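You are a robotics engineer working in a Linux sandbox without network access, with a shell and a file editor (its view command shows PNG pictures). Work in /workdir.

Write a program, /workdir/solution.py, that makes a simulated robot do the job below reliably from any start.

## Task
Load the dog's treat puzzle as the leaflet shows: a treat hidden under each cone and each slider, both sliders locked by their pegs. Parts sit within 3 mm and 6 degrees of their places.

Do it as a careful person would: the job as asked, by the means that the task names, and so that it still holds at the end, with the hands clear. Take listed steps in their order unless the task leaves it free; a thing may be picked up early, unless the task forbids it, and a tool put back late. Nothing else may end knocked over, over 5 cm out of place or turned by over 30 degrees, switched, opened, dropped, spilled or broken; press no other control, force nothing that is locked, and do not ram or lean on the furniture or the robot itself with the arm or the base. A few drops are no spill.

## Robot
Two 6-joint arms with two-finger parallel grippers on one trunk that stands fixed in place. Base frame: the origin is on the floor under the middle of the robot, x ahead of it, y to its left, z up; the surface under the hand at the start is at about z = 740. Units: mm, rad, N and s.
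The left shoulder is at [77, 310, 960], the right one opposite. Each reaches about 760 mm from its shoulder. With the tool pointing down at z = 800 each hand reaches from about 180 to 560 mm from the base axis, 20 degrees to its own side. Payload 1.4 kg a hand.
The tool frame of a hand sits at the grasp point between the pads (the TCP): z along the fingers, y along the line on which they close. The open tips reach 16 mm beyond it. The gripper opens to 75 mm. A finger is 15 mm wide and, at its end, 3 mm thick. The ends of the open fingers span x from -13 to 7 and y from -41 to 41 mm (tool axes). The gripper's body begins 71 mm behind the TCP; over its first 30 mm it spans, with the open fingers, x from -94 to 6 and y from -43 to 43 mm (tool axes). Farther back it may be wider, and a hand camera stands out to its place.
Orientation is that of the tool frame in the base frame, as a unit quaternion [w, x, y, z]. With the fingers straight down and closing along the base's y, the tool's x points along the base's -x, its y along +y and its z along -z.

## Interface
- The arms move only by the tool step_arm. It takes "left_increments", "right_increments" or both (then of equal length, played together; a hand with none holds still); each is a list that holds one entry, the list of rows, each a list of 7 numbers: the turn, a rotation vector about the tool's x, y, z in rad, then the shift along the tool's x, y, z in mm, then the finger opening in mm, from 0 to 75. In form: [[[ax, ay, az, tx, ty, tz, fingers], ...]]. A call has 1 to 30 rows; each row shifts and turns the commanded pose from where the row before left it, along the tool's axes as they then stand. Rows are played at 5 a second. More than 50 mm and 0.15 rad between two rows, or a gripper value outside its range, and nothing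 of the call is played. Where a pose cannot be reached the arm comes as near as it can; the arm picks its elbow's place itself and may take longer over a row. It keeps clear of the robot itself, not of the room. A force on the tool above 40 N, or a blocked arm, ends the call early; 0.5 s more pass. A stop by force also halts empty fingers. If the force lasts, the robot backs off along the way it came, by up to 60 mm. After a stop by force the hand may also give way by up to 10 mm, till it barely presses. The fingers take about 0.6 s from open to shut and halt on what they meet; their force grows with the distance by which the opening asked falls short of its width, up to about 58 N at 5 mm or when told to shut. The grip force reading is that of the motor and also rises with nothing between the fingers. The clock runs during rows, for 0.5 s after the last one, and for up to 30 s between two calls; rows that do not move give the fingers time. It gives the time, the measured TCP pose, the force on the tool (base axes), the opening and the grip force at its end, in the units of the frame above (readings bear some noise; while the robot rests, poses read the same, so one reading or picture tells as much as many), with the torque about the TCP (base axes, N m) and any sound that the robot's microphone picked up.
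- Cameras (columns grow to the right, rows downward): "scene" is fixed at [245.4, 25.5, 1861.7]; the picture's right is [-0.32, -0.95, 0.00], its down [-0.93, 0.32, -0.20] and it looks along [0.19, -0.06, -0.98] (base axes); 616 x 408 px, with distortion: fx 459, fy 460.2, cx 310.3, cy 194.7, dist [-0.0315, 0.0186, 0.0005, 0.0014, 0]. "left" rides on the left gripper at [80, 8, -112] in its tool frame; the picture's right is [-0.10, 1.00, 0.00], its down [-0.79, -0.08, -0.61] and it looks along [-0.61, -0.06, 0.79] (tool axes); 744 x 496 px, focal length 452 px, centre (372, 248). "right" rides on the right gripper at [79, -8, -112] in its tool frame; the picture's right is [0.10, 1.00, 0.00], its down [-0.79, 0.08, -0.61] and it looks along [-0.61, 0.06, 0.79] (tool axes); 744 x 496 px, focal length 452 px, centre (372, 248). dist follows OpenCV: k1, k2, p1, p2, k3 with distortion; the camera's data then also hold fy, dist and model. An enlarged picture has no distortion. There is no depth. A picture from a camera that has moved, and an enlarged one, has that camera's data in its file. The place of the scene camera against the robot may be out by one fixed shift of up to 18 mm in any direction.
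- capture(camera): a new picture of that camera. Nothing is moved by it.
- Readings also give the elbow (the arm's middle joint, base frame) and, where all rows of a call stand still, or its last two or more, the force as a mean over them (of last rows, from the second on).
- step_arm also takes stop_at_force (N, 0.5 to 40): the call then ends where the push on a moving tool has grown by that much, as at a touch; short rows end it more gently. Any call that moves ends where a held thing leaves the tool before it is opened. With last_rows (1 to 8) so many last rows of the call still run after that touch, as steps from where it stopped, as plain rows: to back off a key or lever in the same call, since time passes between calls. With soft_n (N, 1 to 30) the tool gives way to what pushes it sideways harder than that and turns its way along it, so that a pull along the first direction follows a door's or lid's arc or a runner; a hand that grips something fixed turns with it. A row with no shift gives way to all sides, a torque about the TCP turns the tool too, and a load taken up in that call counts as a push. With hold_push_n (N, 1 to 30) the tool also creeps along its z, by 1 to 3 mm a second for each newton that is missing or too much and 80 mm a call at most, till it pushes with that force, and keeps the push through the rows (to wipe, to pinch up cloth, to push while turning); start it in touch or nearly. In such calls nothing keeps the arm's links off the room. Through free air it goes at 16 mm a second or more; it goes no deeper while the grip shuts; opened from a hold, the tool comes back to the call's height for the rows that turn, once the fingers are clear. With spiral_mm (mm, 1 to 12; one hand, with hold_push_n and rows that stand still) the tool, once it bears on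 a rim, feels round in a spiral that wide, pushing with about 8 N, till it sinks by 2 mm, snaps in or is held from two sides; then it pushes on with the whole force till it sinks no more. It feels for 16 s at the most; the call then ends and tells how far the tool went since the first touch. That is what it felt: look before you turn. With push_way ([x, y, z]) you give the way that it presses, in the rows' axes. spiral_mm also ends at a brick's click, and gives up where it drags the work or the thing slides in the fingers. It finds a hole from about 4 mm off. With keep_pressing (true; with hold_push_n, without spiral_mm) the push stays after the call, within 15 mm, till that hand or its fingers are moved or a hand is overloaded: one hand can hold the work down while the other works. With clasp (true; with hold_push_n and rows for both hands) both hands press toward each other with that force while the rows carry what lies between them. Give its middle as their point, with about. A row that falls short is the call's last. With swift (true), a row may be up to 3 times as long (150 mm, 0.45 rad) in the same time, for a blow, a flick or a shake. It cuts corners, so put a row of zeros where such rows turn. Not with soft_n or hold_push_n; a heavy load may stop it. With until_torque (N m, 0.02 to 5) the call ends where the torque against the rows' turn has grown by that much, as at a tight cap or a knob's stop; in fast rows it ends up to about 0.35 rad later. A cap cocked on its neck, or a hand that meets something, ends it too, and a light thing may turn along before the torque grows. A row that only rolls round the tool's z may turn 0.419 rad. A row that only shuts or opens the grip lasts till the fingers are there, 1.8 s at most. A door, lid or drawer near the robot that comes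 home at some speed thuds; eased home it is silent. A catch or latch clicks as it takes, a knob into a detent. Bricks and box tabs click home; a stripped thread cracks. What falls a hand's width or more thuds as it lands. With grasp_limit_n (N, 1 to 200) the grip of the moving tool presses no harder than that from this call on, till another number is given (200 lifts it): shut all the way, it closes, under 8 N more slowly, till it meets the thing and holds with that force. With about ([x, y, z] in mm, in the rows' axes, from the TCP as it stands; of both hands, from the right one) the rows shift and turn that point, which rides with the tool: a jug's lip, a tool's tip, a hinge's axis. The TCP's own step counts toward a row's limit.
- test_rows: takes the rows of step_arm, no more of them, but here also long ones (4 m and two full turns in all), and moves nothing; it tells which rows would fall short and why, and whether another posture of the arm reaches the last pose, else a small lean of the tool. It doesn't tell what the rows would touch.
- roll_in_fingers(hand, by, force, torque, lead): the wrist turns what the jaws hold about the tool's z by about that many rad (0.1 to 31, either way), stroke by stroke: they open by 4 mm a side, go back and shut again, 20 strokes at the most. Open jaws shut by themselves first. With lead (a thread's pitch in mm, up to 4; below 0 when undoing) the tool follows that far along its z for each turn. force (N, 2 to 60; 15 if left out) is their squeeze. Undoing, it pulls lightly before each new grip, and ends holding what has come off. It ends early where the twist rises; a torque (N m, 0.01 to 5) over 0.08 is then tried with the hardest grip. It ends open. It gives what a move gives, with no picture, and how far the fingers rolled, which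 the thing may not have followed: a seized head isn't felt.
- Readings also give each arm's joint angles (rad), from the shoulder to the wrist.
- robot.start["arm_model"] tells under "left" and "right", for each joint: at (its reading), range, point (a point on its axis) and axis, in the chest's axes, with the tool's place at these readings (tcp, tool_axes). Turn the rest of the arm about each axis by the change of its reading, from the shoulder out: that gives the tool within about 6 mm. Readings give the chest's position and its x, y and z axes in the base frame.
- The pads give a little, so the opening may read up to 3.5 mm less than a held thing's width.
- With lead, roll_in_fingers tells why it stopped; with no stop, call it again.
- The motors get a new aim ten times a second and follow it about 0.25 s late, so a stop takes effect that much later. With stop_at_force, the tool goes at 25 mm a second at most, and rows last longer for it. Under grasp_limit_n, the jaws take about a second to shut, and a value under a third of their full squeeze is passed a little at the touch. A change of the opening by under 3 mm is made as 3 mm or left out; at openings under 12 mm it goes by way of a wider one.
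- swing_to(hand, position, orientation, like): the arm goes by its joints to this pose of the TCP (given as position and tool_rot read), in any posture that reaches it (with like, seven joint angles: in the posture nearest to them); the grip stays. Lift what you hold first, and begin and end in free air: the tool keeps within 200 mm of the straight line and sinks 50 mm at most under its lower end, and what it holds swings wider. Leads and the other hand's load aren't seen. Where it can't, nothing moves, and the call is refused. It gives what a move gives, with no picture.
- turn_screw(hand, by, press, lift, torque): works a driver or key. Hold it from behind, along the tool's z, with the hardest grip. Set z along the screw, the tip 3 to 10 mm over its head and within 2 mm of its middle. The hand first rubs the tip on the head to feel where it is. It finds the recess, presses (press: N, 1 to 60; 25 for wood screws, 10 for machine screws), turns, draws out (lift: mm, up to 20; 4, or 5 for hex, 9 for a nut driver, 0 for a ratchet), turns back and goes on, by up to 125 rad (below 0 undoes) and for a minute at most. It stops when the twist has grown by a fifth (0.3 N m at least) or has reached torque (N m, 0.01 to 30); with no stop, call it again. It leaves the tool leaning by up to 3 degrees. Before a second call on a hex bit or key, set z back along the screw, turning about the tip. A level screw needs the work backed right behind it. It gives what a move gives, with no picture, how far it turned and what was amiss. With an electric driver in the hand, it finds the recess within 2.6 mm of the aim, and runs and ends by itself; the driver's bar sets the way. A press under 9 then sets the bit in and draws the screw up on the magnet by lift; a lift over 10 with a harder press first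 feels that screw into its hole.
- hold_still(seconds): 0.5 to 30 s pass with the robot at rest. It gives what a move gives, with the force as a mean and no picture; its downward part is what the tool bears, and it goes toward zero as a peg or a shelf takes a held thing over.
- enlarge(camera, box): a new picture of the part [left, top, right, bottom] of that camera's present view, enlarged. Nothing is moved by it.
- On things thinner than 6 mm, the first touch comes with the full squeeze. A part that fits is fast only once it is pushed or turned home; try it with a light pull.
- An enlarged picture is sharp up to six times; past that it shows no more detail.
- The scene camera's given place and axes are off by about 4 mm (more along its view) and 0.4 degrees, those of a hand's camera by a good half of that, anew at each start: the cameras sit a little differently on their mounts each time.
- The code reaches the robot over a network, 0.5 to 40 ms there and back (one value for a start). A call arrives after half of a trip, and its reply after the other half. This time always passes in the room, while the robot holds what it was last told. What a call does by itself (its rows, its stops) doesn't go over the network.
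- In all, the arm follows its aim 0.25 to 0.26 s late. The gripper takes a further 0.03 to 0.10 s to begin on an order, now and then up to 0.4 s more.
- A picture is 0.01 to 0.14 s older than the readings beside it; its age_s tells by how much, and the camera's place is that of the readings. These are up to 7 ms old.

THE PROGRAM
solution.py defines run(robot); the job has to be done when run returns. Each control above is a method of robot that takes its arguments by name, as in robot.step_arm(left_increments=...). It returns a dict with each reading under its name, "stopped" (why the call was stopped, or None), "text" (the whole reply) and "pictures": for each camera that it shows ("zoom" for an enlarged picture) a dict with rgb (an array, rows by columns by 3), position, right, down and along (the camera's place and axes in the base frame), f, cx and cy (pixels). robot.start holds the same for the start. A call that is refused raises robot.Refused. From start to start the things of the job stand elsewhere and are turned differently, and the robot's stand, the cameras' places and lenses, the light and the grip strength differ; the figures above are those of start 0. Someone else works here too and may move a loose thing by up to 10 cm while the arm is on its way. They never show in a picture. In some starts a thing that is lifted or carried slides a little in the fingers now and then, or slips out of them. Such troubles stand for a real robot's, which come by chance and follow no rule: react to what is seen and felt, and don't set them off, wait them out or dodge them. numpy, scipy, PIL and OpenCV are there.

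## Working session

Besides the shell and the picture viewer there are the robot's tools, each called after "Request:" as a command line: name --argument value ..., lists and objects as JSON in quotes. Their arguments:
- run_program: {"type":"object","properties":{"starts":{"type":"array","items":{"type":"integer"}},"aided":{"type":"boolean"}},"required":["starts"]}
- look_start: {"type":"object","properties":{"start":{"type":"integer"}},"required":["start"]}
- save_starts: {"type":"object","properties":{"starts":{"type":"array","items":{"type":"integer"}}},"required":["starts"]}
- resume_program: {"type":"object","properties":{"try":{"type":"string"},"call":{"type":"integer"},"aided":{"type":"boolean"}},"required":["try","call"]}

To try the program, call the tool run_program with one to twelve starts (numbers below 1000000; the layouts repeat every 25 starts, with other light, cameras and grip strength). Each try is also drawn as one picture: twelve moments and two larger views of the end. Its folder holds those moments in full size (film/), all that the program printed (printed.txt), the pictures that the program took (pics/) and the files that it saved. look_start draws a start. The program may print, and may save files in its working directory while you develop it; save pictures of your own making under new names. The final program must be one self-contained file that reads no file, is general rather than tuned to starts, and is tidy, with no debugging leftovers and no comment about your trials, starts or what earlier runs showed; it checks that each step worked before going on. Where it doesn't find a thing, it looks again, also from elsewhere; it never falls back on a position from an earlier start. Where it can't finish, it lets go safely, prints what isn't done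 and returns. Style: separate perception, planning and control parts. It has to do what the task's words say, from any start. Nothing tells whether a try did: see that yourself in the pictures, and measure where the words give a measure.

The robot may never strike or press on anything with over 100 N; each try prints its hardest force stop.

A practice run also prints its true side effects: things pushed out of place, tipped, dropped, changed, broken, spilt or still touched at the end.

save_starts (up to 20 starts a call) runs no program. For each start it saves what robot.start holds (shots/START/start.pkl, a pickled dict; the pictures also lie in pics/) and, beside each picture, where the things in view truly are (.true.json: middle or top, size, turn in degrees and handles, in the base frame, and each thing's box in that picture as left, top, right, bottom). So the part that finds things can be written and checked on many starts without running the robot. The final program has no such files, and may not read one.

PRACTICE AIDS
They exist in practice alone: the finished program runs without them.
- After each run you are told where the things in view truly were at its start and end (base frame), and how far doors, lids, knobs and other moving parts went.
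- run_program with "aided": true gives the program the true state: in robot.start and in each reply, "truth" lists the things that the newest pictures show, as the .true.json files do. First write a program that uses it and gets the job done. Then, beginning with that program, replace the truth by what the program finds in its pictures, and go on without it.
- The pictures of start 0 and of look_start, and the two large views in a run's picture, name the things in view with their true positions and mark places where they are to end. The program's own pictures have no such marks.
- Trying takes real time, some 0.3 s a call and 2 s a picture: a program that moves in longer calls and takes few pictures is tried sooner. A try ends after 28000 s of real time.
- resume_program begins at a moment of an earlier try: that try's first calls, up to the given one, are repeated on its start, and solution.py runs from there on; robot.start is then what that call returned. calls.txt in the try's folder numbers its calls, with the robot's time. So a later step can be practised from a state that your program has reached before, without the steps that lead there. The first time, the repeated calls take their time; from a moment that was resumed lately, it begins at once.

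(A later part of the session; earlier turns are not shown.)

```bash
cd /workdir; grep -n -E "^\[(52[0-9]|53[0-9]|54[0-9]|55[0-9]|56[0-9])\]" runs/059_start38/log.txt | grep -v -E "seated|fit " | cut -c1-250 | head -50; grep -E "step r" runs/059_start38/log.txt | tail -30 | cut -c1-160 | head -8; grep -l "meet the other arm" runs/*/printed.txt; grep -l "meet the robot" runs/*/printed.txt
```

```text
693:[520]   step r n=17 t=708  F=[-0.4  0.2  0.2] w=74.9 g=0.0 lag [-0.09 -0.85 -0.34] q [14. 34. 86. 45.  0.  3.]
694:[521]  refind board 188/198 [ 0.01 -0.07  0.11  0.65  1.7   0.27]
697:[522] SURVEY board [ 429.67 -192.77] -176.0 [('p', 618, 85), ('c', 483, -463), ('c', 495, 33), ('c', 516, 131)] placed t[0.1 0.6] t[-0.1  0.9] t[-1.1 -1.7] t[-0.1 -1.6] t[0.3 0.1] s[0. 0.] s[0.3 0. ] p[ 1. -0.]
698:[522] TRANSFER ('left', 'peg', array([617.73,  85.49, 740.  ]), 'tilt', 40, 'peg behind slider 2', np.float64(1.6))
699:[523]   step r n=12 t=712  F=[ 1.9 -0.4  0.5] w=74.9 g=0.0 lag [ 0.54 -0.5   0.19] q [ -0. -11. 117.  63.  -0.  -0.]
700:[523] PICK
701:[524]   step l n=26 t=718  F=[-1.6  0.8  0.4] w=47.6 g=0.0 lag [-0.88 -1.39  0.75] q [-25.  51.  71.  23. -15. -22.]
702:[525]  slide [-0.76  1.52 -3.85] 0.9
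704:[527]   step l n=9 t=721  F=[-3.2  0.5  0.2] w=47.6 g=0.0 lag [-0.32 -0.34 -0.28] q [-24.  57.  68.  22. -15. -21.]
706:[529]   step l n=8 t=723  F=[-4.1  1.8  0.1] w=47.6 g=0.1 lag [-0.13  0.12  2.  ] q [-23.  61.  63.  22. -15. -21.]
708:[531]   step l n=4 t=725  F=[ 0.5 -1.1  0.4] w=47.6 g=0.1 lag [0.18 0.44 0.45] q [-23.  61.  64.  21. -15. -20.]
710:[533]   step l n=3 t=727 {'grasp_limit_n': 20} F=[0.7 0.5 0. ] w=26.9 g=15.4 lag [ 0.28 -0.06  0.75] q [-23.  61.  64.  21. -15. -20.]
711:[534]   step l n=7 t=729  F=[ 0.3 -0.1 -0.5] w=26.9 g=16.2 lag [ 0.14 -0.41 -2.58] q [-23.  59.  62.  25. -15. -20.]
713:[535]   held [25.67 -0.06 38.97] ax [-0.66  0.   -0.75] on board [-204.38 -268.73   20.18] axis [-1.32  0.39] yaw 176.1
714:[535] PLACE
715:[536]   TEXT left hand out of reach, approached as far as the arm can: row 17 (row 17: the arm would meet the other arm; short by 12.0 mm and 0.017 rad)
716:[536] SETBACK the left arm's move ended early (left hand out of reach, approached as far as the arm can)
717:[537]   step l n=22 t=738  F=[-2.1  0.4  0.4] w=26.9 g=15.9 lag [-2.33 -0.38  1.34] q [-15.  30. 105.  36. -39. -72.]
723:[541] SURVEY board [ 429.67 -192.77] -176.0 [('c', 483, -463), ('c', 495, 33), ('c', 516, 131)] placed t[0.1 0.6] t[-0.1  0.9] t[-1.1 -1.7] t[-0.1 -1.6] t[0.3 0.1] s[0. 0.] s[0.3 0. ] p[ 1. -0.]
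724:[541] PLACE
725:[542]   TEXT left hand out of reach, approached as far as the arm can: row 20 (row 20: the arm would meet the other arm; short by 12.0 mm and 0.035 rad)
726:[542] SETBACK the left arm's move ended early (left hand out of reach, approached as far as the arm can)
727:[543]   step l n=19 t=750  F=[-2.6  1.8  0.7] w=26.9 g=15.7 lag [ 0.31 -0.7  -2.15] q [-22.  27. 111.  20. -34. -52.]
733:[547] SURVEY board [ 429.67 -192.76] -176.0 [('c', 483, -463), ('c', 495, 33), ('c', 516, 131)] placed t[0.1 0.6] t[-0.1  0.9] t[-1.1 -1.7] t[-0.1 -1.6] t[0.3 0.1] s[0. 0.] s[0.3 0. ] p[ 1. -0.]
734:[547] PLACE
735:[549]   step l n=3 t=762  F=[ 0.9  3.4 -1.7] w=26.9 g=16.2 lag [ 2.8   9.26 -2.76] q [-59.  55.  55.  34.   9.  10.]
736:[550]  refind board 112/123 [-0.22 -0.13 -0.05  0.01 -2.44  2.12]
738:[551]   held [25.74 -0.13 38.34] ax [-0.65  0.01 -0.76] on board [86.   37.44 80.32] axis [0.18 0.63] yaw 101.7
739:[551] ALIGN
740:[552]   TEXT left hand out of reach, approached as far as the arm can: row 1 (row 1: the arm would meet the other arm; short by 4.0 mm and 0.017 rad)
741:[552] SETBACK the left arm's move ended early (left hand out of reach, approached as far as the arm can)
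742:[553]   step l n=26 t=768  F=[-0.5 -0.1  0.4] w=26.9 g=20.6 lag [ 4.6  -5.44 -5.43] q [  5.  23. 117.  35.  40.  74.]
748:[557] SURVEY board [ 429.67 -192.77] -176.0 [('c', 482, -462), ('c', 495, 33), ('c', 516, 131)] placed t[0.1 0.6] t[-0.1  0.9] t[-1.1 -1.7] t[-0.1 -1.6] t[0.3 0.1] s[0. 0.] s[0.3 0. ] p[ 1. -0.]
749:[557] PLACE
750:[558]   TEXT left hand out of reach, approached as far as the arm can: row 23 (row 23: the arm would meet the other arm; short by 6.0 mm and 0.0 rad)
751:[558] SETBACK the left arm's move ended early (left hand out of reach, approached as far as the arm can)
752:[559]   step l n=22 t=781  F=[0.1 0.  0.1] w=26.9 g=20.4 lag [-2.89  1.09  3.81] q [-15.  25. 111.  26. -36. -60.]
753:[559] LET_GO
754:[560]   step l n=16 t=785  F=[-0.2  0.1  0.2] w=26.9 g=20.4 lag [-2.02  1.33  0.73] q [-14.  32. 115.  15. -36. -60.]
755:[560] RELEASE
756:[561]   step l n=3 t=786  F=[-0.7 -0.4  0.5] w=37.8 g=0.0 lag [-2.02  1.23  0.83] q [-14.  32. 115.  16. -36. -60.]
757:[562]   step l n=8 t=789  F=[ 0.2 -1.1 -1.1] w=37.8 g=0.0 lag [-2.22  1.23 -1.03] q [-14.  28. 114.  21. -36. -60.]
758:[563]   step l n=8 t=791  F=[-0.5 -0.4 -1.2] w=37.8 g=0.0 lag [-1.36 -0.09  0.18] q [-15.  23. 112.  28. -37. -61.]
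759:[564]   step l n=14 t=794  F=[-0.7 -1.3 -0.2] w=37.8 g=0.1 lag [-1.66 -0.8   0.99] q [ -0. -12. 118.  63.  -0.  -1.]
765:[569]   step r n=12 t=800  F=[-0.9 -0.2  0.4] w=74.9 g=0.0 lag [-2.19 -0.64  1.52] q [ 11.  10. 121.  49.   0.  28.]
[654]   step r n=4 t=919  F=[-0.1 -0.7  1. ] w=25.0 g=19.2 lag [-0.44 -0.58  0.94] q [ 17.  47.  74.  48. -23. -63.]
[657]   step r n=4 t=921  F=[-1.6 -0.8  0.7] w=25.0 g=19.6 lag [-0.5  -0.92 -0.41] q [ 17.  47.  74.  48. -23. -62.]
[660]   step r n=4 t=922  F=[-1.2  0.3 -0.5] w=25.0 g=19.5 lag [ 0.88  0.37 -0.81] q [ 17.  48.  73.  49. -23. -63.]
[663]   step r n=4 t=924  F=[ 1.1 -0.7 -0.6] w=25.0 g=19.7 lag [-1.07  0.12 -2.01] q [ 17.  48.  73.  48. -23. -63.]
[666]   step r n=4 t=926  F=[ 0.1  0.2 -0.4] w=25.0 g=19.6 lag [-0.29  0.14 -1.52] q [ 17.  48.  73.  48. -23. -63.]
[669]   step r n=8 t=928  F=[-1.5  0.8  0.4] w=25.0 g=19.5 lag [ 0.3  -0.38  1.55] q [ 17.  48.  73.  47. -23. -63.]
[670]   step r n=8 t=930  F=[-0.2 -0.3  0.3] w=25.0 g=19.9 lag [ 0.5  -0.1   2.57] q [ 17.  49.  74.  47. -23. -63.]
[673]   step r n=3 t=932  F=[1.7 0.4 0.2] w=35.9 g=0.1 lag [ 0.5  -0.3   0.77] q [ 17.  49.  74.  46. -23. -63.]
runs/028_start2/printed.txt
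```

```bash
cd /workdir; cat runs/059_start46/printed.txt | cut -c1-200; n=$(grep -n "TRANSFER.*slider" runs/059_start46/log.txt | head -1 | cut -d: -f1); tail -n +$n runs/059_start46/log.txt | grep -v -E "seated|fit board" | cut -c1-175 | head -130
```

```text
Looking again: the slider has shifted in the fingers.
Looking again: the slider has shifted in the fingers.
Looking again: the slider has shifted in the fingers.
Looking again: the slider has shifted in the fingers.
Looking again: the slider has shifted in the fingers.
Looking again: the slider has shifted in the fingers.
Looking again: the right arm's move ended early (right hand out of reach, approached as far as the arm can).
Looking again: the right arm's move ended early (right hand out of reach, approached as far as the arm can).
Looking again: the right arm's move ended early (right hand out of reach, approached as far as the arm can).
Looking again: the right arm's move ended early (right hand out of reach, approached as far as the arm can).
Looking again: the right arm's move ended early (right hand out of reach, approached as far as the arm can).
Looking again: the right arm's move ended early (right hand out of reach, approached as far as the arm can).
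Looking again: the right arm's move ended early (right hand out of reach, approached as far as the arm can).
Looking again: the right arm's move ended early (right hand out of reach, approached as far as the arm can).
Not done: the slider 1 is not in its place; the peg behind slider 1 is not in its place; the slider 2 is not in its place; the peg behind slider 2 is not in its place; the cone 1 is not in its place; 
[108] TRANSFER ('left', 'treat', array([373.33, 226.3 , 740.  ]), 'tilt', 15, 'treat under slider 2', np.float64(0.34))
[108] PICK
[109]   step l n=24 t=180  F=[-1.   1.4  0.6] w=47.6 g=0.0 lag [-1.6  -0.47 -0.78] q [-16.  18. 123.  36. -13. -87.]
[110]  slide [-5.94  1.42 -1.52] 0.92
[111]  fit treat 139/166 [ 0.01  0.05 -0.   -0.36 -0.51  0.96] at [367.04 227.21 739.44]
[112]   step l n=9 t=183  F=[-0.3  0.3  0.4] w=47.6 g=0.0 lag [ 0.18 -0.04 -0.31] q [-15.  22. 127.  28. -14. -87.]
[113]  fit treat 140/169 [ 0.11  0.01 -0.   -0.33  0.85 -0.13] at [366.71 228.06 739.31]
[114]   step l n=8 t=186  F=[-0.2 -0.1  0.8] w=47.6 g=0.1 lag [-0.07 -0.12 -0.57] q [-14.  25. 128.  23. -14. -86.]
[115]  fit treat 150/169 [-0.08  0.16  0.01 -0.75 -0.34  0.01] at [365.96 227.72 739.32]
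[116]   step l n=3 t=189 {'grasp_limit_n': 3} F=[ 0.1 -0.1  0.2] w=26.4 g=4.7 lag [-0.17  0.18 -0.67] q [-14.  25. 128.  23. -14. -86.]
[117]   step l n=7 t=191  F=[-0.1 -0.3 -0.8] w=26.4 g=5.0 lag [ 0.48 -0.29 -1.2 ] q [-14.  21. 126.  29. -14. -86.]
[118]  fit treat 112/132 [ 0.11  0.06 -0.08 -0.03  0.25 -0.1 ] at [366.65 227.55 763.02]
[118]   held [ 2.95  0.11 21.41] ax [-0.26 -0.   -0.96] on board [-18.75 311.43  23.02] axis [ 0.32 -0.13] yaw -10.9
[118] PLACE
[120]   step l n=9 t=200  F=[-0.7  0.9  0.9] w=26.4 g=4.7 lag [ 1.8   1.76 -0.51] q [-37.  55.  53.  56.   9.  28.]
[121]  refind board 392/398 [-0.28  0.11 -0.16 -0.13 -1.28 -0.44]
[122]  fit treat 112/132 [ 0.03 -0.09 -0.16 -0.02  0.1   0.09] at [483.08 -14.88 824.56]
[122]   held [ 3.02  0.13 21.3 ] ax [-0.26 -0.   -0.96] on board [50.12 52.45 85.38] axis [-0.43 -0.13] yaw -149.5
[122] ALIGN
[123]   step l n=13 t=204  F=[ 1.2 -0.3  0.3] w=26.4 g=4.2 lag [ 0.62  0.07 -0.14] q [-37.  58.  58.  49.  10.  29.]
[125]  fit treat 108/131 [-0.11 -0.25 -0.03  0.15 -0.3  -0.25] at [482.11 -18.1  778.82]
[125]   held [ 2.77  0.16 21.63] ax [-0.26 -0.01 -0.97] on board [49.28 49.33 39.96] axis [-0.21 -0.01] yaw -150.1
[125] ALIGN
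[126]   step l n=8 t=206  F=[-2.5  1.6  0.5] w=26.4 g=5.1 lag [0.37 0.79 0.08] q [-37.  59.  60.  45.  10.  29.]
[128]  fit treat 90/107 [-0.24 -0.15  0.02  0.05 -0.17 -0.12] at [481.19 -17.18 757.73]
[128]   held [ 2.62  0.15 21.8 ] ax [-0.26 -0.01 -0.97] on board [48.57 49.8  18.99] axis [-0.26  0.19] yaw -150.1
[128] RELEASE
[129]   step l n=3 t=208  F=[-3.   1.6 -1.1] w=31.4 g=0.0 lag [ 1.09 -0.61  0.64] q [-37.  59.  59.  46.  10.  29.]
[130]   step l n=8 t=210  F=[ 0.7 -1.4 -0.6] w=31.4 g=0.0 lag [ 0.35  0.34 -1.92] q [-37.  58.  56.  51.  10.  29.]
[131]   step l n=8 t=213  F=[-0.5  1.3 -0.6] w=31.4 g=0.1 lag [ 0.55 -0.14 -2.12] q [-37.  56.  51.  57.  10.  29.]
[132]   step l n=30 t=219  F=[ 0.9  0.4 -0.1] w=31.4 g=0.0 lag [ 0.01 -0.89 -0.41] q [ 45. -11. 117.  63.  -0.  -0.]
[138] SURVEY board [443.48 -74.85] 10.8 [('t', 309, -337), ('t', 491, 177), ('s', 618, -292), ('s', 653, 155), ('p', 526, -288), ('p', 565, 206), ('c', 685, -448), ('c', 466, 
[138] TRANSFER ('left', 'treat', array([491.13, 176.69, 740.  ]), 'tilt', 30, 'treat under cone 2', np.float64(0.44))
[138] PICK
[140]   step l n=6 t=235  F=[-1.6 -0.2 -0.1] w=48.4 g=0.1 lag [0.88 1.98 1.63] q [-6. 39. 91. 43. 31. 81.]
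[141]  slide [-2.81  0.72 -1.31] 0.89
[142]  fit treat 146/173 [ 0.17  0.01  0.    0.01 -1.2  -0.7 ] at [488.34 176.21 737.99]
[143]   step l n=9 t=238  F=[-0.2  0.6  0.2] w=48.4 g=0.0 lag [0.26 0.11 0.03] q [-8. 42. 95. 36. 31. 79.]
[144]  fit treat 147/174 [ 0.1   0.12  0.01 -0.34  0.06 -0.11] at [487.99 176.27 737.88]
[145]   step l n=8 t=241  F=[0.5 0.5 0.7] w=48.4 g=0.0 lag [-0.33  0.21  0.94] q [-9. 44. 94. 34. 31. 78.]
[146]  fit treat 137/174 [-0.19  0.04  0.01 -0.22 -0.32 -0.12] at [487.77 175.95 737.76]
[147]   step l n=4 t=243  F=[ 0.4 -0.2  0.2] w=48.4 g=0.1 lag [-0.42 -0.96 -0.13] q [-10.  45.  94.  34.  31.  77.]
[148]  fit treat 145/174 [ 0.15 -0.08 -0.01  0.23 -0.15  0.09] at [488.   175.8  737.85]
[149]   step l n=3 t=246 {'grasp_limit_n': 3} F=[ 0.9 -0.1 -0.3] w=26.8 g=2.1 lag [-0.52 -0.06 -0.83] q [-10.  45.  95.  33.  31.  77.]
[150]   step l n=7 t=248  F=[ 0.4 -0.4 -1.6] w=26.8 g=2.4 lag [-0.33 -0.66 -1.55] q [-10.  42.  93.  37.  31.  77.]
[151]  fit treat 123/140 [-0.29 -0.47 -0.01  0.19  0.69  0.03] at [486.91 175.82 761.35]
[151]   held [ 6.74  0.19 20.09] ax [-0.5  -0.01 -0.87] on board [ 89.69 238.07  21.35] axis [0.22 0.05] yaw -10.9
[151] PLACE
[152]   step l n=25 t=254  F=[ 0.2 -1.4 -0.2] w=26.8 g=2.8 lag [ 0.43 -0.68 -0.66] q [-48.  52.  62.  34.   2.  -1.]
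[153]  refind board 211/215 [-0.42 -0.08  0.01  0.76 -1.72  0.43]
[154]  fit treat 121/140 [-0.06  0.07 -0.11 -0.04  0.06  0.01] at [ 453.18 -124.66  824.32]
[154]   held [ 6.8   0.2  20.05] ax [-0.5  -0.01 -0.87] on board [ -0.24 -49.54  83.52] axis [ 0.25 -0.27] yaw 29.8
[154] ALIGN
[155]   step l n=12 t=257  F=[ 1.  -0.3  0.2] w=26.8 g=2.4 lag [-0.61  0.57  0.45] q [-48.  55.  66.  27.   2.  -1.]
[157]  fit treat 112/140 [ 0.02  0.06 -0.22 -0.11  0.13  0.08] at [ 452.7  -124.55  781.35]
[157]   held [ 6.91  0.21 19.89] ax [-0.5  -0.01 -0.87] on board [ -0.83 -49.93  40.71] axis [ 0.39 -0.49] yaw 29.6
[157] ALIGN
[158]   step l n=8 t=260  F=[-1.1  1.7 -0.2] w=26.8 g=2.1 lag [-0.19  0.59 -1.02] q [-48.  57.  68.  22.   2.  -2.]
[160]  fit treat 91/105 [-0.25 -0.16  0.02  0.34 -0.48 -0.26] at [ 453.58 -124.53  758.9 ]
[160]   held [ 6.53  0.15 20.41] ax [-0.49 -0.01 -0.87] on board [ -0.67 -50.67  18.5 ] axis [0.2  0.19] yaw 29.9
[161]   step l n=4 t=262  F=[-0.2  0.1 -0.2] w=26.8 g=2.5 lag [-0.26 -0.2  -1.1 ] q [-48.  57.  68.  23.   2.  -2.]
[163]  fit treat 94/105 [-0.05 -0.05  0.01  0.18 -0.25 -0.15] at [ 453.9  -124.25  758.65]
[163]   held [ 6.34  0.12 20.7 ] ax [-0.49 -0.01 -0.87] on board [ -0.67 -50.64  17.99] axis [0.19 0.2 ] yaw 29.9
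[164]   step l n=4 t=264  F=[-1.3  2.1 -0.2] w=26.8 g=2.5 lag [ 0.34 -1.48 -0.01] q [-48.  57.  68.  23.   2.  -2.]
[166]  fit treat 94/110 [-0.02 -0.   -0.05  0.12 -0.17 -0.1 ] at [ 455.02 -125.2   760.07]
[166]   held [ 6.21  0.1  20.88] ax [-0.49 -0.01 -0.87] on board [  0.97 -51.12  19.3 ] axis [-0.14  0.19] yaw 29.9
[167]   step l n=4 t=266  F=[ 1.1 -1.5 -0.5] w=26.8 g=2.7 lag [ 0.4   0.05 -1.1 ] q [-48.  57.  68.  23.   2.  -2.]
[169]  fit treat 93/105 [ 0.02  0.01  0.05 -0.15  0.2   0.12] at [ 454.09 -124.01  759.31]
[169]   held [ 6.36  0.12 20.66] ax [-0.49 -0.01 -0.87] on board [  0.26 -49.87  18.24] axis [-0.03 -0.02] yaw 30.0
[170]   step l n=4 t=267  F=[ 2.1 -2.5 -0.6] w=26.8 g=2.4 lag [-0.27 -0.16 -0.4 ] q [-48.  56.  68.  23.   2.  -2.]
[172]  fit treat 93/104 [ 0.05  0.1   0.09 -0.2   0.25  0.15] at [ 453.41 -124.06  760.36]
[172]   held [ 6.56  0.14 20.37] ax [-0.5  -0.   -0.87] on board [ -0.02 -49.35  19.1 ] axis [ 0.05 -0.06] yaw 30.1
[172] RELEASE
[173]   step l n=3 t=269  F=[-0.3  0.6  0.1] w=31.8 g=0.1 lag [0.37 0.42 0.  ] q [-48.  56.  68.  23.   2.  -2.]
[174]   step l n=8 t=271  F=[-0.3  0.  -0.8] w=31.8 g=0.0 lag [-0.21  0.18 -0.13] q [-48.  54.  66.  27.   2.  -2.]
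[175]   step l n=8 t=274  F=[-1.5  0.  -0.1] w=31.8 g=0.0 lag [ 0.27 -0.01  0.07] q [-48.  51.  63.  33.   2.  -2.]
[176]   step l n=30 t=280  F=[-2.1 -1.1 -1. ] w=31.8 g=0.2 lag [-1.79 -2.39  1.99] q [ 45. -12. 118.  63.   0.  -0.]
[182] SURVEY board [443.46 -74.85] 10.8 [('t', 309, -337), ('s', 618, -292), ('s', 653, 155), ('p', 526, -288), ('p', 565, 206), ('c', 685, -448), ('c', 466, 110), ('c', 458, 
[182] TRANSFER ('right', 'treat', array([ 308.8 , -337.18,  740.  ]), 'tilt', 0, 'treat under slider 1', np.float64(0.45))
[182] PICK
[183]   step r n=25 t=294  F=[-0.2 -0.1  0.4] w=47.6 g=0.1 lag [-3.23  0.27  2.17] q [ -9.  15. 128.  38.  -1.  -0.]
[184]  slide [-2.89 -2.33 -2.08] 0.96
[185]  fit treat 147/175 [-0.16  0.41  0.02 -0.81  0.19  1.75] at [ 305.1  -339.32  739.67]
[186]   step r n=9 t=297  F=[ 0.4  0.2 -0.1] w=47.6 g=0.1 lag [0.55 1.29 0.17] q [ -9.  21. 130.  30.  -1.  -0.]
[187]  fit treat 150/174 [-0.06  0.22 -0.    0.22 -0.22  0.08] at [ 305.32 -339.54  739.75]
[188]   step r n=8 t=300  F=[-0.4  0.2  0.8] w=47.6 g=0.1 lag [0.07 0.73 0.31] q [-10.  24. 131.  25.  -1.  -0.]
[189]  fit treat 152/171 [-0.12 -0.08  0.03 -0.4  -0.64 -0.07] at [ 304.92 -340.18  739.69]
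[190]   step r n=3 t=302 {'grasp_limit_n': 3} F=[-0.8  0.3 -0.1] w=26.4 g=4.3 lag [ 0.27  0.73 -0.29] q [ -9.  25. 131.  25.  -1.  -1.]
[191]   step r n=7 t=304  F=[ 0.3  0.  -1.1] w=26.4 g=4.2 lag [ 0.8   0.92 -0.84] q [ -9.  20. 130.  31.  -1.  -0.]
[192]  fit treat 114/131 [-0.17 -0.17 -0.49  0.36 -0.11 -0.2 ] at [ 306.32 -337.88  763.64]
[192]   held [-1.35 -0.05 21.08] ax [ 0.  0. -1.] on board [-184.05 -232.63   23.64] axis [0.49 0.16] yaw -11.1
[192] PLACE
[193]   step r n=29 t=311  F=[ 0.2  1.5 -0.5] w=26.4 g=4.9 lag [ 0.59  0.58 -0.61] q [ 45.  42.  79.  60.  -1. -57.]
[194]  refind board 264/267 [ 0.24  0.13 -0.05  1.09  0.55  1.48]
[195]  fit treat 108/131 [ 0.02 -0.15 -0.33  0.01  0.02 -0.01] at [387.63 -34.21 824.4 ]
[195]   held [-1.37 -0.07 21.09] ax [ 0.  0. -1.] on board [-48.56  50.39  82.61] axis [-0.41  0.51] yaw 99.6
[195] ALIGN
[196]   step r n=12 t=315  F=[-0.6  0.6  1. ] w=26.4 g=4.1 lag [-0.01  0.84  1.28] q [ 45.  45.  83.  52.  -1. -58.]
[198]  fit treat 111/131 [-0.04 -0.1  -0.33  0.01 -0.03 -0.  ] at [388.31 -33.48 783.07]
[198]   held [-1.33 -0.07 21.09] ax [-0.    0.01 -1.  ] on board [-48.46  51.02  41.85] axis [-0.47  0.21] yaw 99.8
[198] ALIGN
[199]   step r n=8 t=317  F=[-0.1  0.1  0.3] w=26.4 g=4.4 lag [ 1.87  0.87 -0.13] q [ 44.  48.  83.  49.  -2. -59.]
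[201]  fit treat 106/124 [ 0.15 -0.1   0.3  -0.03  0.28 -0.37] at [390.75 -33.1  759.25]
[201]   held [-1.62 -0.11 21.47] ax [ 0.    0.01 -1.  ] on board [-45.94  50.68  17.92] axis [-0.11 -0.1 ] yaw 100.4
[202]   step r n=4 t=319  F=[ 1.8  1.3 -0.7] w=26.4 g=4.4 lag [ 0.07 -0.99 -1.13] q [ 44.  48.  84.  49.  -2. -58.]
[204]  fit treat 102/121 [ 0.06 -0.11  0.39 -0.04  0.2  -0.28] at [388.86 -34.96 758.46]
[204]   held [-1.82 -0.12 21.74] ax [ 0.    0.01 -1.  ] on board [-48.38  49.14  16.9 ] axis [-0.02  0.05] yaw 100.5
[205]   step r n=4 t=321  F=[ 0.8  0.2 -0.7] w=26.4 g=4.6 lag [-0.51  0.72  0.66] q [ 45.  47.  84.  49.  -2. -58.]
[207]  fit treat 108/129 [ 0.53  0.27  0.17 -0.07  0.09  0.04] at [388.59 -33.22 760.8 ]
[207]   held [-1.93 -0.07 21.7 ] ax [ 0.01  0.01 -1.  ] on board [-47.36  50.25  19.31] axis [-0.08 -0.68] yaw 100.3
[207] RELEASE
[208]   step r n=3 t=323  F=[0.5 0.9 0.3] w=31.4 g=0.0 lag [ 0.04 -0.14  0.63] q [ 44.  47.  84.  49.  -2. -58.]
[209]   step r n=8 t=325  F=[ 0.5  0.2 -0.1] w=31.4 g=0.0 lag [-0.68 -0.28 -1.46] q [ 45.  45.  82.  54.  -2. -58.]
[210]   step r n=8 t=327  F=[ 0.1  0.1 -0.8] w=31.4 g=0.1 lag [ 0.61 -0.59 -1.67] q [ 44.  42.  79.  60.  -2. -58.]
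[212]   step r n=10 t=336  F=[ 0.2 -2.   0.4] w=31.4 g=0.2 lag [-0.1   0.06  0.99] q [-90. -12. 117.  63.   0.   0.]
[218] SURVEY board [443.45 -74.84] 10.8 [('s', 618, -292), ('s', 653, 155), ('p', 526, -288), ('p', 565, 206), ('c', 685, -448), ('c', 466, 110), ('c', 458, 276)] placed t[ 1.
[218] TRANSFER ('right', 'slider', array([ 617.8 , -291.56,  740.  ]), 'tilt', 25, 'slider 1', np.float64(0.08))
[218] PICK
[220]   step r n=4 t=354  F=[-2.  -0.5  1. ] w=42.4 g=0.0 lag [-0.63 -1.08  0.03] q [ -1.  51.  68.  37.  -9. -18.]
[221]  slide [-0.17 -0.09 -0.36] 0.96
[222]  fit slider 225/246 [-0.64  0.01 -3.73 -0.4  -0.73  0.4 ] at [ 617.23 -292.38  740.04]
[223]   step r n=9 t=356  F=[-1.4  0.  -0.2] w=42.4 g=0.0 lag [-0.9  -0.75  0.46] q [ -0.  56.  67.  34.  -7. -15.]
[224]  fit slider 215/243 [-0.13  0.1   0.23 -0.   -0.33  0.22] at [ 617.22 -292.71  740.26]
[225]   step r n=8 t=359  F=[-2.  -0.2  1.4] w=42.4 g=0.0 lag [-0.4   0.54  0.27] q [  0.  59.  64.  33.  -7. -15.]
[226]  fit slider 213/228 [ 0.14 -0.05  0.08  0.02  0.38  0.08] at [ 617.24 -292.34  740.34]
[227]   step r n=3 t=362 {'grasp_limit_n': 20} F=[-0.8 -0.8 -0.5] w=21.0 g=16.9 lag [-0.1   0.24 -0.23] q [  0.  59.  64.  32.  -7. -14.]
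[228]   step r n=7 t=364  F=[ 0.3 -1.1 -1.5] w=21.0 g=16.1 lag [ 0.9  -0.6  -3.04] q [  0.  58.  62.  36.  -7. -14.]
[229]  fit slider 163/192 [-0.01  0.04  0.17  0.04 -0.02  0.33] at [ 618.14 -293.03  762.64]
[229]   held [ 9.85 -0.03 31.48] ax [-0.43  0.   -0.91] on board [ 130.65 -247.09   22.64] axis [0.35 0.66] yaw 93.8
[229] PLACE
```

```bash
cd /workdir; n=$(grep -n "^\[229\] PLACE" runs/059_start46/log.txt | head -1 | cut -d: -f1); tail -n +$n runs/059_start46/log.txt | grep -E "held|step|[A-Z]{4}" | grep -v -E "seated|fit board" | sed -e 's/ held \[[^]]*\] ax \[[^]]*\]//' -e 's/ q \[.*//' | cut -c1-135 | head -120
```

```text
[229] PLACE
[230]   step r n=25 t=369  F=[ 0.7  0.1 -0.2] w=21.0 g=16.7 lag [ 1.66 -1.45 -2.07]
[232]   on board [-133.68   46.59   82.3 ] axis [0.18 0.66] yaw 179.8
[232] ALIGN
[233]   step r n=12 t=373  F=[0.5 0.1 0.1] w=21.0 g=16.2 lag [ 0.72 -0.15 -0.41]
[235]   on board [-133.51   50.02   39.47] axis [-0.26  0.26] yaw -179.9
[235] INSERT
[235] ALIGN
[236]   step r n=4 t=374  F=[-0.7 -0.1 -0.2] w=21.0 g=16.1 lag [0.52 0.32 0.09]
[238]   on board [-133.81   51.2    36.22] axis [-0.18  0.07] yaw -179.9
[239]   step r n=4 t=376  F=[ 0.   0.4 -1.1] w=21.0 g=16.4 lag [-0.16  1.23 -0.07]
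[241]   on board [-133.61   49.95   36.36] axis [-0.33  0.03] yaw 179.9
[242]   step r n=9 t=379  F=[-0.5 -0.1  3.4] w=21.0 g=16.4 lag [0.15 1.47 2.5 ]
[242] STIR 2
[243]   step r n=21 t=384  F=[0.5 0.5 2.5] w=21.0 g=15.9 lag [0.15 1.97 0.6 ]
[243] SEAT
[244]   step r n=7 t=386  F=[-2.2 -1.7 11.2] w=21.0 g=16.3 lag [-0.18  1.62  3.03]
[247]  SEARCH slider 186/205 [-16.67  -3.89  -0.49   1.63  -7.35   2.18]
[248] SETBACK the slider has shifted in the fingers
[248] PLACE
[249]   step r n=12 t=391  F=[0.7 1.  0.3] w=21.0 g=16.3 lag [ 0.5  -0.63 -0.68]
[251]   on board [-136.24   49.26   83.52] axis [0.13 0.36] yaw 179.7
[251] ALIGN
[252]   step r n=12 t=394  F=[-0.5 -0.1  0.8] w=21.0 g=16.4 lag [ 0.46 -0.61  1.56]
[255]  SEARCH slider 177/205 [-0.1   0.02  0.1  -0.14  0.4  -0.17]
[256]   on board [-133.02   48.59   42.63] axis [0.12 0.44] yaw 179.8
[256] INSERT
[256] ALIGN
[257]   step r n=5 t=398  F=[-0.4  0.1  1. ] w=21.0 g=16.6 lag [ 0.36  0.32 -0.82]
[259]   on board [-133.17   49.54   35.62] axis [-0.09 -0.24] yaw 179.5
[260]   step r n=8 t=400  F=[ 0.1 -0.8  4.5] w=21.0 g=16.9 lag [-0.22  2.81  2.44]
[260] STIR 2
[261]   step r n=21 t=405  F=[ 0.6 -0.7  1.3] w=21.0 g=16.4 lag [-0.22  2.11  0.74]
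[261] SEAT
[262]   step r n=7 t=407  F=[-1.1 -4.7 12.1] w=21.0 g=16.3 lag [-1.38  3.02  3.83]
[265]  SEARCH slider 174/190 [-21.02  -4.42   0.11   0.49  -3.72  -0.96]
[266] SETBACK the slider has shifted in the fingers
[266] SET_DOWN
[267]   step r n=17 t=414  F=[-0.1  0.1  0.4] w=21.0 g=16.8 lag [-0.57 -0.04  1.36]
[269]  SEARCH slider 185/216 [-0.04 -0.01 -0.28  0.41 -0.95  0.09]
[270]   on board [-123.78  276.78   29.96] axis [1.37 8.28] yaw 168.9
[271]   step r n=13 t=419  F=[-0.4 -1.9  2.2] w=21.0 g=16.2 lag [-0.73  0.99  1.79]
[271] RELEASE
[272]   step r n=3 t=421  F=[0.4 0.3 0.6] w=32.0 g=0.1 lag [-0.73 -0.01  0.79]
[273]   step r n=8 t=423  F=[ 1.6  0.6 -1.2] w=32.0 g=0.1 lag [-0.97 -0.13 -1.92]
[274]   step r n=8 t=425  F=[ 0.2  0.4 -0.3] w=32.0 g=0.1 lag [-0.88  0.25 -1.45]
[276]   step r n=17 t=435  F=[ 0.9 -1.2  0.4] w=32.0 g=0.1 lag [-4.2   1.26 -1.21]
[282] SURVEY board [443.46 -74.84] 10.8 [('s', 270, 172), ('s', 653, 155), ('p', 526, -288), ('p', 565, 206), ('c', 685, -448), ('c', 4
[282] TRANSFER ('right', 'slider', array([269.75, 171.92, 740.  ]), 'tilt', 20, 'slider 1', np.float64(0.03))
[282] PICK
[284]   step r n=23 t=456  F=[-0.2 -1.5  0.2] w=42.0 g=0.1 lag [ 3.37 -0.76  0.96]
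[287]   step r n=8 t=459  F=[-0.4 -0.9  0. ] w=42.0 g=0.1 lag [ 1.19 -0.08  0.39]
[289]   step r n=8 t=461  F=[-0.6 -2.  -0.5] w=42.0 g=0.1 lag [ 0.25 -0.38 -0.27]
[291]   step r n=3 t=464 {'grasp_limit_n': 20} F=[ 0.7 -0.9  0.1] w=20.8 g=15.6 lag [ 0.95  0.72 -0.67]
[292]   step r n=7 t=466  F=[ 0.7  1.9 -0.9] w=20.8 g=15.8 lag [ 0.06  0.01 -0.84]
[293]   on board [-124.    280.06   28.33] axis [ 0.4  -0.76] yaw -9.8
[293] PLACE
[294]   step r n=18 t=471  F=[ 1.1  1.2 -0.2] w=20.8 g=15.9 lag [ 0.43  0.74 -1.71]
[296]   on board [-134.85   49.58   82.76] axis [-0.13  0.35] yaw 0.1
[296] ALIGN
[297]   step r n=12 t=474  F=[-0.7  0.   0.6] w=20.8 g=16.0 lag [-1.31  0.03  0.12]
[299]   on board [-135.22   50.45   40.64] axis [-0.2   0.01] yaw 0.1
[299] INSERT
[299] ALIGN
[300]   step r n=4 t=476  F=[ 0.4 -0.7 -0.3] w=20.8 g=16.2 lag [0.02 0.28 0.66]
[302]   on board [-134.21   50.26   36.86] axis [-0.13  0.11] yaw 0.1
[303]   step r n=9 t=478  F=[-1.8  0.4  4.5] w=20.9 g=16.9 lag [0.42 1.82 2.  ]
[303] SEAT
[304]   step r n=8 t=481  F=[-3.  -1.1 12.6] w=21.0 g=17.6 lag [-0.48  2.32  4.02]
[307]  SEARCH slider 171/191 [-16.15  -2.04   1.01   0.91  -7.43   2.22]
[308] SETBACK the slider has shifted in the fingers
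[308] PLACE
[309]   step r n=12 t=486  F=[ 1.3  0.4 -0.5] w=20.9 g=16.5 lag [ 1.06 -1.05 -1.98]
[311]   on board [-135.62   47.84   82.87] axis [1.22 0.46] yaw 0.3
[311] ALIGN
[312]   step r n=12 t=489  F=[-0.3 -0.4  0.1] w=20.9 g=16.2 lag [0.45 0.76 1.33]
[314]   on board [-132.61   50.22   41.68] axis [-0.08 -0.08] yaw -0.0
[314] INSERT
[314] ALIGN
[315]   step r n=5 t=491  F=[0.6 0.1 0.2] w=20.8 g=16.6 lag [-0.39  1.3   0.4 ]
[317]   on board [-133.75   50.44   36.9 ] axis [-0.14 -0.25] yaw -0.0
[318]   step r n=9 t=494  F=[ 0.1 -1.7  5.5] w=21.1 g=18.3 lag [1.34 1.08 1.04]
[318] SEAT
[319]   step r n=8 t=496  F=[ 1.3 -5.3 13.2] w=21.4 g=18.7 lag [0.92 1.72 2.9 ]
[322]  SEARCH slider 104/195 [ 6.09 -0.08 -1.14 -1.92 11.25  2.69]
[323]   on board [-130.64   52.57   27.26] axis [ 0.22 -2.29] yaw -1.4
[324]   step r n=9 t=501  F=[ 0.8 -8.7 20.9] w=21.4 g=18.7 lag [-0.27  1.62  5.41]
[327]  SEARCH slider 97/172 [ 1.77 -0.04  1.78 -1.32  5.25  5.35]
[328]   on board [-130.71   52.65   27.18] axis [-0.42 -5.04] yaw -0.6
[328] ALIGN
[329]   step r n=5 t=505  F=[-0.1 -0.2  0.8] w=21.0 g=17.1 lag [-0.33  0.37 -0.73]
[332]  SEARCH slider 123/181 [54.39  0.35  1.32 -1.21  7.72  5.65]
[333] SETBACK the slider has shifted in the fingers
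[333] SET_DOWN
[334]   step r n=18 t=512  F=[-0.8 -0.5  0.2] w=21.0 g=17.0 lag [ 0.26  2.27 -1.4 ]
[336]  SEARCH slider 169/192 [-42.24  10.55   3.74  -0.59  -5.85  -0.98]
[337] SETBACK the slider has shifted in the fingers
[337] PLACE
[338]   step r n=19 t=519  F=[-0.9 -0.3 -0.5] w=21.0 g=17.0 lag [-1.05 -1.13 -0.1 ]
[340]   on board [-136.     47.6    84.56] axis [0.04 0.2 ] yaw 0.6
[340] ALIGN
[341]   step r n=12 t=522  F=[-0.1  0.7  0.3] w=21.0 g=17.2 lag [-0.14 -1.54  0.26]
[343]   on board [-134.63   48.78   40.31] axis [-0.17  0.16] yaw 0.0
[343] INSERT
[343] ALIGN
[344]   step r n=4 t=524  F=[-0.2 -1.   0.7] w=21.0 g=16.4 lag [-0.45 -0.07 -0.38]
[346]   on board [-134.07   49.23   35.76] axis [-0.08  0.32] yaw 0.0
[347]   step r n=4 t=526  F=[-1.3  0.1  0.7] w=21.0 g=17.0 lag [ 0.21 -0.64 -0.15]
[349]   on board [-134.71   50.11   35.75] axis [0.09 0.03] yaw 0.1
[350]   step r n=8 t=528  F=[-2.1 -1.2  7. ] w=21.0 g=16.8 lag [0.26 1.76 2.  ]
[350] SEAT
[351]   step r n=8 t=530  F=[-3.1 -2.6 17.1] w=21.1 g=17.1 lag [0.12 1.42 5.32]
[354]  SEARCH slider 171/201 [-15.81   0.53  -2.19  -0.24  -4.99   0.98]
[355] SETBACK the slider has shifted in the fingers
[356]   step r n=8 t=535  F=[ 0.9 -0.2 -0.9] w=20.9 g=17.2 lag [ 0.02  1.12 -0.96]
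[357]   step r n=21 t=540  F=[ 0.  -1.   0.6] w=20.9 g=16.8 lag [-0.01 -0.48 -0.81]
[358]   TEXT right hand out of reach, approached as far as the arm can: row 11 (row 11: the arm would meet the robot's body; short by 4
[358] SETBACK the right arm's move ended early (right hand out of reach, approached as far as the arm can)
[359]   step r n=8 t=544  F=[ 0.6 -0.4  0. ] w=20.9 g=16.9 lag [ 1.65 -0.27 -0.03]
[360]   step r n=3 t=546  F=[ 0.3 -0.7 -1.7] w=20.9 g=16.9 lag [ 1.59  0.13 -1.33]
```

```bash
cd /workdir/dev; D=../runs/059_start46/d; ls $D | grep -E "^03(17|2[0-9]|3[0-6])" | grep jpg | tr '\n' ' '; python3 mont.py /tmp/m.png 3 620 $D/0247_search.jpg $D/0317_slider.jpg $D/0322_search.jpg $D/0323_slider.jpg $D/0327_search.jpg $D/0332_search.jpg; sed -n 139,388p src/30_perception.py
```

```text
0317_slider.jpg 0320_board.jpg 0321_slider.jpg 0322_search.jpg 0323_slider.jpg 0325_board.jpg 0326_slider.jpg 0327_search.jpg 0328_slider.jpg 0330_board.jpg 0331_slider.jpg 0332_search.jpg 0333_slider.jpg 0335_slider.jpg 0336_search.jpg 
def edge_normals(view, points, ways):
    pixels = view.pixels(points)
    tangent = unit(view.pixels(points + 0.1 * ways) - pixels)
    return pixels, np.stack([-tangent[:, 1], tangent[:, 0]], 1)


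def strongest_peak(strength, allowed, reach, least):
    """Offset of the best peak on each profile, to a fraction of a pixel, and its strength (0 where there is none)."""
    offsets = np.linspace(-reach, reach, strength.shape[1])
    peak = np.zeros_like(allowed)
    peak[:, 1:-1] = (strength[:, 1:-1] >= strength[:, :-2]) & (strength[:, 1:-1] > strength[:, 2:])
    score = (allowed & peak & (strength > least)) * np.minimum(strength, 5 * least)
    score = score * np.exp(-0.5 * (offsets / (0.8 * reach)) ** 2)
    row, best = np.arange(len(score)), np.clip(score.argmax(1), 1, len(offsets) - 2)
    before, top, after = (strength[row, best + step] for step in (-1, 0, 1))
    offset = offsets[best] + 0.25 * (before - after) / np.minimum(before - 2 * top + after, -1e-6)
    return np.where(score[row, best] > 0, offset, 0), np.where(score[row, best] > 0, top, 0)


def stiffness_of(doubt, yaw=0.0):
    """Inverse covariance for standard deviations of turns and shifts along level axes at this yaw."""
    axes = np.kron(np.eye(2), turned(Z, yaw)[:3, :3])
    return axes @ np.diag(np.asarray(doubt, float) ** -2) @ axes.T


def fit_edges(view, guess, match, reaches, stiffness, start=None):
    """Moves a pose until its edges lie on those of the picture.

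    match(view, pose, reach) gives the edge points, their normals in the picture, the offsets found and their
    weights; stiffness is the inverse covariance of the guess, for turns and shifts in world axes.
    """
    pose = guess if start is None else start
    for reach in reaches:
        points, normals, offsets, weights = match(view, pose, reach)
        local = view.local(points)
        slope = np.column_stack([normals, -np.sum(normals * local[:, :2], 1) / local[:, 2]]) / local[:, 2:]
        slope = view.focal * slope @ view.pose[:3, :3].T
        jacobian = np.hstack([np.cross(points - pose[:3, 3], slope), slope])
        drift, change = change_between(guess, pose), np.zeros(6)
        for _ in range(4):
            trust = weights / (1 + ((offsets - jacobian @ change) / (0.25 * reach)) ** 2) ** 2 * (2 / reach) ** 2
            information = jacobian.T @ (jacobian * trust[:, None]) + stiffness
            change = np.linalg.solve(information, jacobian.T @ (trust * offsets) - stiffness @ drift)
        pose = nudged(pose, change)
    misses = np.abs(offsets - jacobian @ change) / (0.5 * reach)
    return Fit(pose, int(np.sum((weights > 0) & (misses < 1))), len(misses), weights @ np.exp(-0.5 * misses ** 2))


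def best_of(fits):
    return max(fits, key=lambda fit: fit.score)


def board_edges(view, pose):
    """The board's edges that should show: points, pixels, normals towards the lower side, and which are outer."""
    shown = BOARD.shown(BOARD.points, apply(inverse(pose), [view.eye])[0])
    points, outward = apply(pose, BOARD.points[shown]), BOARD.outward[shown] @ pose[:3, :3].T
    pixels, normals = edge_normals(view, points, np.cross(pose[:3, 2], outward))
    normals *= np.sign(np.sum(normals * (view.pixels(points + 0.2 * outward) - pixels), 1))[:, None]
    return points, pixels, normals, BOARD.outer[shown]


def off_board(view):
    """Where the picture shows a finger or a part, so that it tells nothing about the board."""
    parts = np.any([view.colour[name] for name in ("cone", "treat", "peg", "slider")], 0)
    return grown(opened(parts, 2) | view.covered, 4)


def match_board(view, pose, reach, blocked):
    points, pixels, normals, outer = board_edges(view, pose)
    keep = ~view.lookup(blocked, pixels, True) & (view.local(points)[:, 2] > 20)
    points, pixels, normals, outer = points[keep], pixels[keep], normals[keep], outer[keep, None]
    lines, colours = view.profiles(pixels, normals, reach)
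    light, warmth = colours.mean(2), colours[..., 0] - colours[..., 2]
    level = (light[:, 3:-13] + light[:, 13:-3]) / 2 + 8
    darker, paler = ((values[:, 6:-10] - values[:, 10:-6]) / level for values in (light, warmth))
    wood = view.lookup(view.colour["wood"], lines, False)
    allowed = ~view.lookup(blocked, lines[:, 8:-8], True) & wood[:, 3:-13] & (outer | wood[:, 13:-3])
    strength = np.where(outer, np.maximum(paler, darker * (paler > 0)), darker)
    offsets, found = strongest_peak(strength, allowed, reach, 0.035)
    return points, normals, offsets, (found > 0) * 1.0


def fit_board(view, guess, doubt, reaches=(12, 8, 6, 4, 3, 2, 2)):
    return fit_edges(view, guess, partial(match_board, blocked=off_board(view)), reaches, stiffness_of(doubt))


def refind_board(view, guess):
    """Fits the board for a calibrated hand camera, from several starts within a few mm of the guess."""
    match, stiffness = partial(match_board, blocked=off_board(view)), stiffness_of([0.005] * 3 + [4, 4, 2.5])
    shifts = np.vstack([circle(0, 0, 1), circle(4, 2, 3), circle(-4, -2, 3)])
    return best_of(fit_edges(view, guess, match, (14, 10, 7, 5, 4, 3, 2, 2), stiffness, moved(*shift) @ guess)
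                   for shift in shifts)


def search_board(view, guess):
    """Fits the board for a hand camera that may point several degrees off."""
    usable, blocked = grown(view.colour["wood"], 2), off_board(view)
    distances = []
    for channel in (view.light, view.warmth):
        across, down = (cv2.Sobel(channel, cv2.CV_32F, *order) / -8 for order in ((1, 0), (0, 1)))
        strong, way = (np.hypot(across, down) > 0.022) & usable & ~blocked, np.arctan2(down, across)
        for sector in range(12):
            edges = strong & (np.cos(way - sector * np.pi / 6) > 0.9)
            distances.append(cv2.distanceTransform((~edges).astype(np.uint8), cv2.DIST_L2, 3))
    distances = np.array(distances)
    points, pixels, normals, outer = board_edges(view, guess)
    near = np.flatnonzero(np.all((pixels > -60) & (pixels < view.size + 60), 1))[::3]
    layer = np.rint(np.arctan2(normals[near, 1], normals[near, 0]) / (np.pi / 6)).astype(int) % 12 + 12 * outer[near]
    random, scale = np.random.default_rng(0), np.array([0.05, 0.05, 0.04, 11, 11, 9])
    changes = random.normal(size=(4000, 6)) * scale
    for tolerance in (16, 12, 9, 7, 5, 4):
        turns = Rotation.from_rotvec(changes[:, :3]).as_matrix()
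        seen = view.pixels(np.einsum("hij,nj->hni", turns, points[near] - view.eye) + view.eye + changes[:, None, 3:])
        column, row = np.moveaxis(np.clip(np.rint(seen).astype(int), 0, view.size - 1), -1, 0)
        score = np.where(view.lookup(blocked, seen, True), 0.3,
                         np.exp(-0.5 * (distances[layer, row, column] / tolerance) ** 2)).sum(1)
        best = changes[np.argsort(-score)[:40]]
        first, second, third = best[random.integers(0, 40, (3, 900))]
        changes = np.vstack([best, first + (second - third) / 2 + random.normal(size=(900, 6)) * scale * 0.03])
    return fit_board(view, nudged(moved(*view.eye), best[0]) @ moved(*-view.eye) @ guess, [0.04] * 3 + [15] * 3)


def part_edges(view, shape, pose):
    """A part's edges that should show: points, pixels, normals (outwards on the outline), and which are outline."""
    points, ways = shape.edges(apply(inverse(pose), [view.eye])[0])
    points = apply(pose, points)
    pixels, normals = edge_normals(view, points, ways @ pose[:3, :3].T)
    mask = view.silhouette(shape.pieces, pose)
    ahead, behind = (view.lookup(mask, pixels + step * normals, True) for step in (2.5, -2.5))
    normals[ahead & ~behind] *= -1
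    keep = ~view.lookup(view.covered, pixels, True) & view.shows(points)
    return points[keep], pixels[keep], normals[keep], (ahead != behind)[keep]


def match_outline(view, pose, reach, shape, mask):
    points, pixels, normals, outline = part_edges(view, shape, pose)
    points, pixels, normals = points[outline], pixels[outline], normals[outline]
    lines, _ = view.profiles(pixels, normals, reach)
    inside, free = view.lookup(mask, lines, False) * 1.0, ~view.lookup(view.covered, lines, True)
    strength = sum(inside[:, 8 - k:-8 - k] - inside[:, 8 + k:-8 + k] for k in (1, 3, 5, 7)) / 4
    offsets, found = strongest_peak(strength, free[:, :-16] & free[:, 16:], reach, 0.5)
    return points, normals, offsets, (found > 0) * 1.0


def match_creases(view, pose, reach, shape):
    points, pixels, normals, _ = part_edges(view, shape, pose)
    lines, colours = view.profiles(pixels, normals, reach)
    free = ~view.lookup(view.covered, lines, True)
    level = (colours[:, 3:-13] + colours[:, 13:-3]).mean(2) / 2 + 8
    strength = length(colours[:, 6:-10] - colours[:, 10:-6]) / level
    offsets, found = strongest_peak(strength, free[:, 4:-12] & free[:, 12:-4], reach, 0.04)
    return points, normals, offsets, np.minimum(found / 0.12, 1) ** 2


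def part_mask(view, shape):
    mask = view.colour[shape.name]
    if shape is TREAT:
        top = opened(mask, 1)
        mask = mask | (view.colour["cone"] & (view.saturation < 0.7) & grown(top, int(view.focal / 25)))
    return opened(mask, 1) & ~view.covered


def fit_creases(view, shape, guess, stiffness, start):
    return fit_edges(view, guess, partial(match_creases, shape=shape), (6, 4, 3, 3, 3), stiffness, start)


def fit_part(view, shape, guess, stiffness, loyalty=1.0):
    """Fits a part by its outline, then by its creases at several distances; loyalty favours the guess."""
    scale = view.focal / view.local(guess[:3, 3])[2]
    reaches = [round(max(scale * mm, 5)) for mm in (8, 5, 3, 1.5, 1)]
    rough = fit_edges(view, guess, partial(match_outline, shape=shape, mask=part_mask(view, shape)), reaches, stiffness)
    refine = partial(fit_creases, view, shape, guess, stiffness)
    nearer = unit(view.eye - apply(guess, [shape.height / 2 * UP])[0])
    kept = refine(guess)
    best = best_of([kept] + [refine(moved(*nearer * mm) @ rough.pose) for mm in (0, 1.5, 3, 4.5)])
    best = best_of([best] + [refine(moved(*nearer * mm) @ best.pose) for mm in (-2, -1, 1, 2)])
    return best if best.score > loyalty * kept.score else kept


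def fit_from(view, shape, starts, stiffness, reaches, guess=None):
    """The best fit by creases alone from many starts; the reaches are in mm."""
    scale = view.focal / view.local(starts[0, :3, 3])[2]
    reaches = [round(max(scale * mm, 3)) for mm in (*reaches, 0, 0)]
    return best_of(fit_edges(view, start if guess is None else guess, partial(match_creases, shape=shape), reaches,
                             stiffness, start) for start in starts)


def fit_shaded(view, shape, guess, stiffness):
    """Fits a part whose colour does not show its outline."""
    shifts = np.vstack([circle(0, 0, 1), circle(2.5, 0, 6), circle(5, 0, 10)]) @ view.pose[:3, :3].T
    return fit_from(view, shape, moved(*shifts.T) @ guess, stiffness, (2.5, 2, 1.3, 0.8, 0.4), guess)


def fit_seated(view, slot, near):
    """Fits the part that sits level in a slot; a slider is sought in its channel about the pose `near`."""
    shape, home = slot.shape, slot.home[:3, 3]
    if shape is SLIDER:
        places = np.unique(np.maximum(abs(near[0, 3]) + np.arange(-9, 10, 1.5), abs(home[0])))
        places = moved(np.sign(home[0]) * places, *home[1:]) @ turned(Z, np.pi * (near[0, 0] < 0))
    else:
        places = moved(*np.vstack([circle(0, 0, 1), circle(1.6, 0, 6), circle(3.2, 0, 12)]).T) @ slot.home
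    stiffness = stiffness_of([0.003, 0.003, 0.02, 3, 0.7 if shape is SLIDER else 3, 0.15], heading(view.board))
    return fit_from(view, shape, view.board @ places, stiffness, (1.5, 1, 0.6, 0.3))


def fit_tipped(view, slot):
    """Fits a treat that stands on edge or leans in its well."""
    rests = TREAT.toppled(turned(Y, np.radians([45, 68, 90])), 24)
    places = np.concatenate([slot.home @ moved(*mm * unit(rests[:, :3, 2] * (1, 1, 0)).T) @ rests for mm in (-3, 0, 3)])
    return fit_from(view, TREAT, view.board @ places, stiffness_of([0.1, 0.1, 0.1, 2, 2, 0.5]), (2, 1.5, 1, 0.5))


def slide_onto(view, shape, guess, mask, reach=22):
    """The guess shifted across the line of sight onto a mask; its score counts the pixels hit less those missed."""
    scale = view.focal / view.local(Thing(shape, guess).middle)[2]
    template, margin = view.silhouette(shape.pieces, guess), int(reach * scale)
    left, top, width, height = cv2.boundingRect(template.astype(np.uint8))
    if width * height < 50:
        return Fit(guess, 0, 0, 0.0)
    worth = np.pad(np.where(mask, 1, np.where(view.covered, 0, -0.5)).astype(np.float32), margin)
    score = cv2.matchTemplate(worth[top:top + height + 2 * margin, left:left + width + 2 * margin],
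                              template[top:top + height, left:left + width].astype(np.float32), cv2.TM_CCORR)
    shift = (np.array(cv2.minMaxLoc(score)[3]) - margin) / scale
    pose = moved(*view.pose[:3, :2] @ shift) @ guess
    outline = view.silhouette(shape.pieces, pose)
    return Fit(pose, (outline & mask).sum(), max((outline & ~view.covered).sum(), 0.4 * outline.sum()), score.max())


def search_part(view, shape, guesses, stiffness):
    """Fits a part from those of many guesses that cover its colour best."""
    mask = part_mask(view, shape)
    slid = sorted((slide_onto(view, shape, guess, mask) for guess in guesses), key=lambda fit: fit.score)
    fits = [fit_part(view, shape, fit.pose, stiffness) for fit in slid[-6:]]
    return max(fits, key=lambda fit: fit.score * colour_match(view, shape, fit))


def colour_match(view, shape, fit):
    """A weight for a fit that grows with how much of the part has the right colour."""
    return 0.4 + coverage(view, shape, fit.pose)


def coverage(view, shape, pose, shown=True):
    """How much of what the board lets show of a part (or of what it should hide) has the part's colour."""
    inner = apply(pose, shape.corners * (0.7, 0.7, 0.9))
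    pixels = view.pixels(inner[view.shows(inner) == shown])
    pixels = pixels[~view.lookup(view.covered, pixels, True)]
    return view.lookup(part_mask(view, shape), pixels, False).mean() if len(pixels) > 12 else 0.0
```

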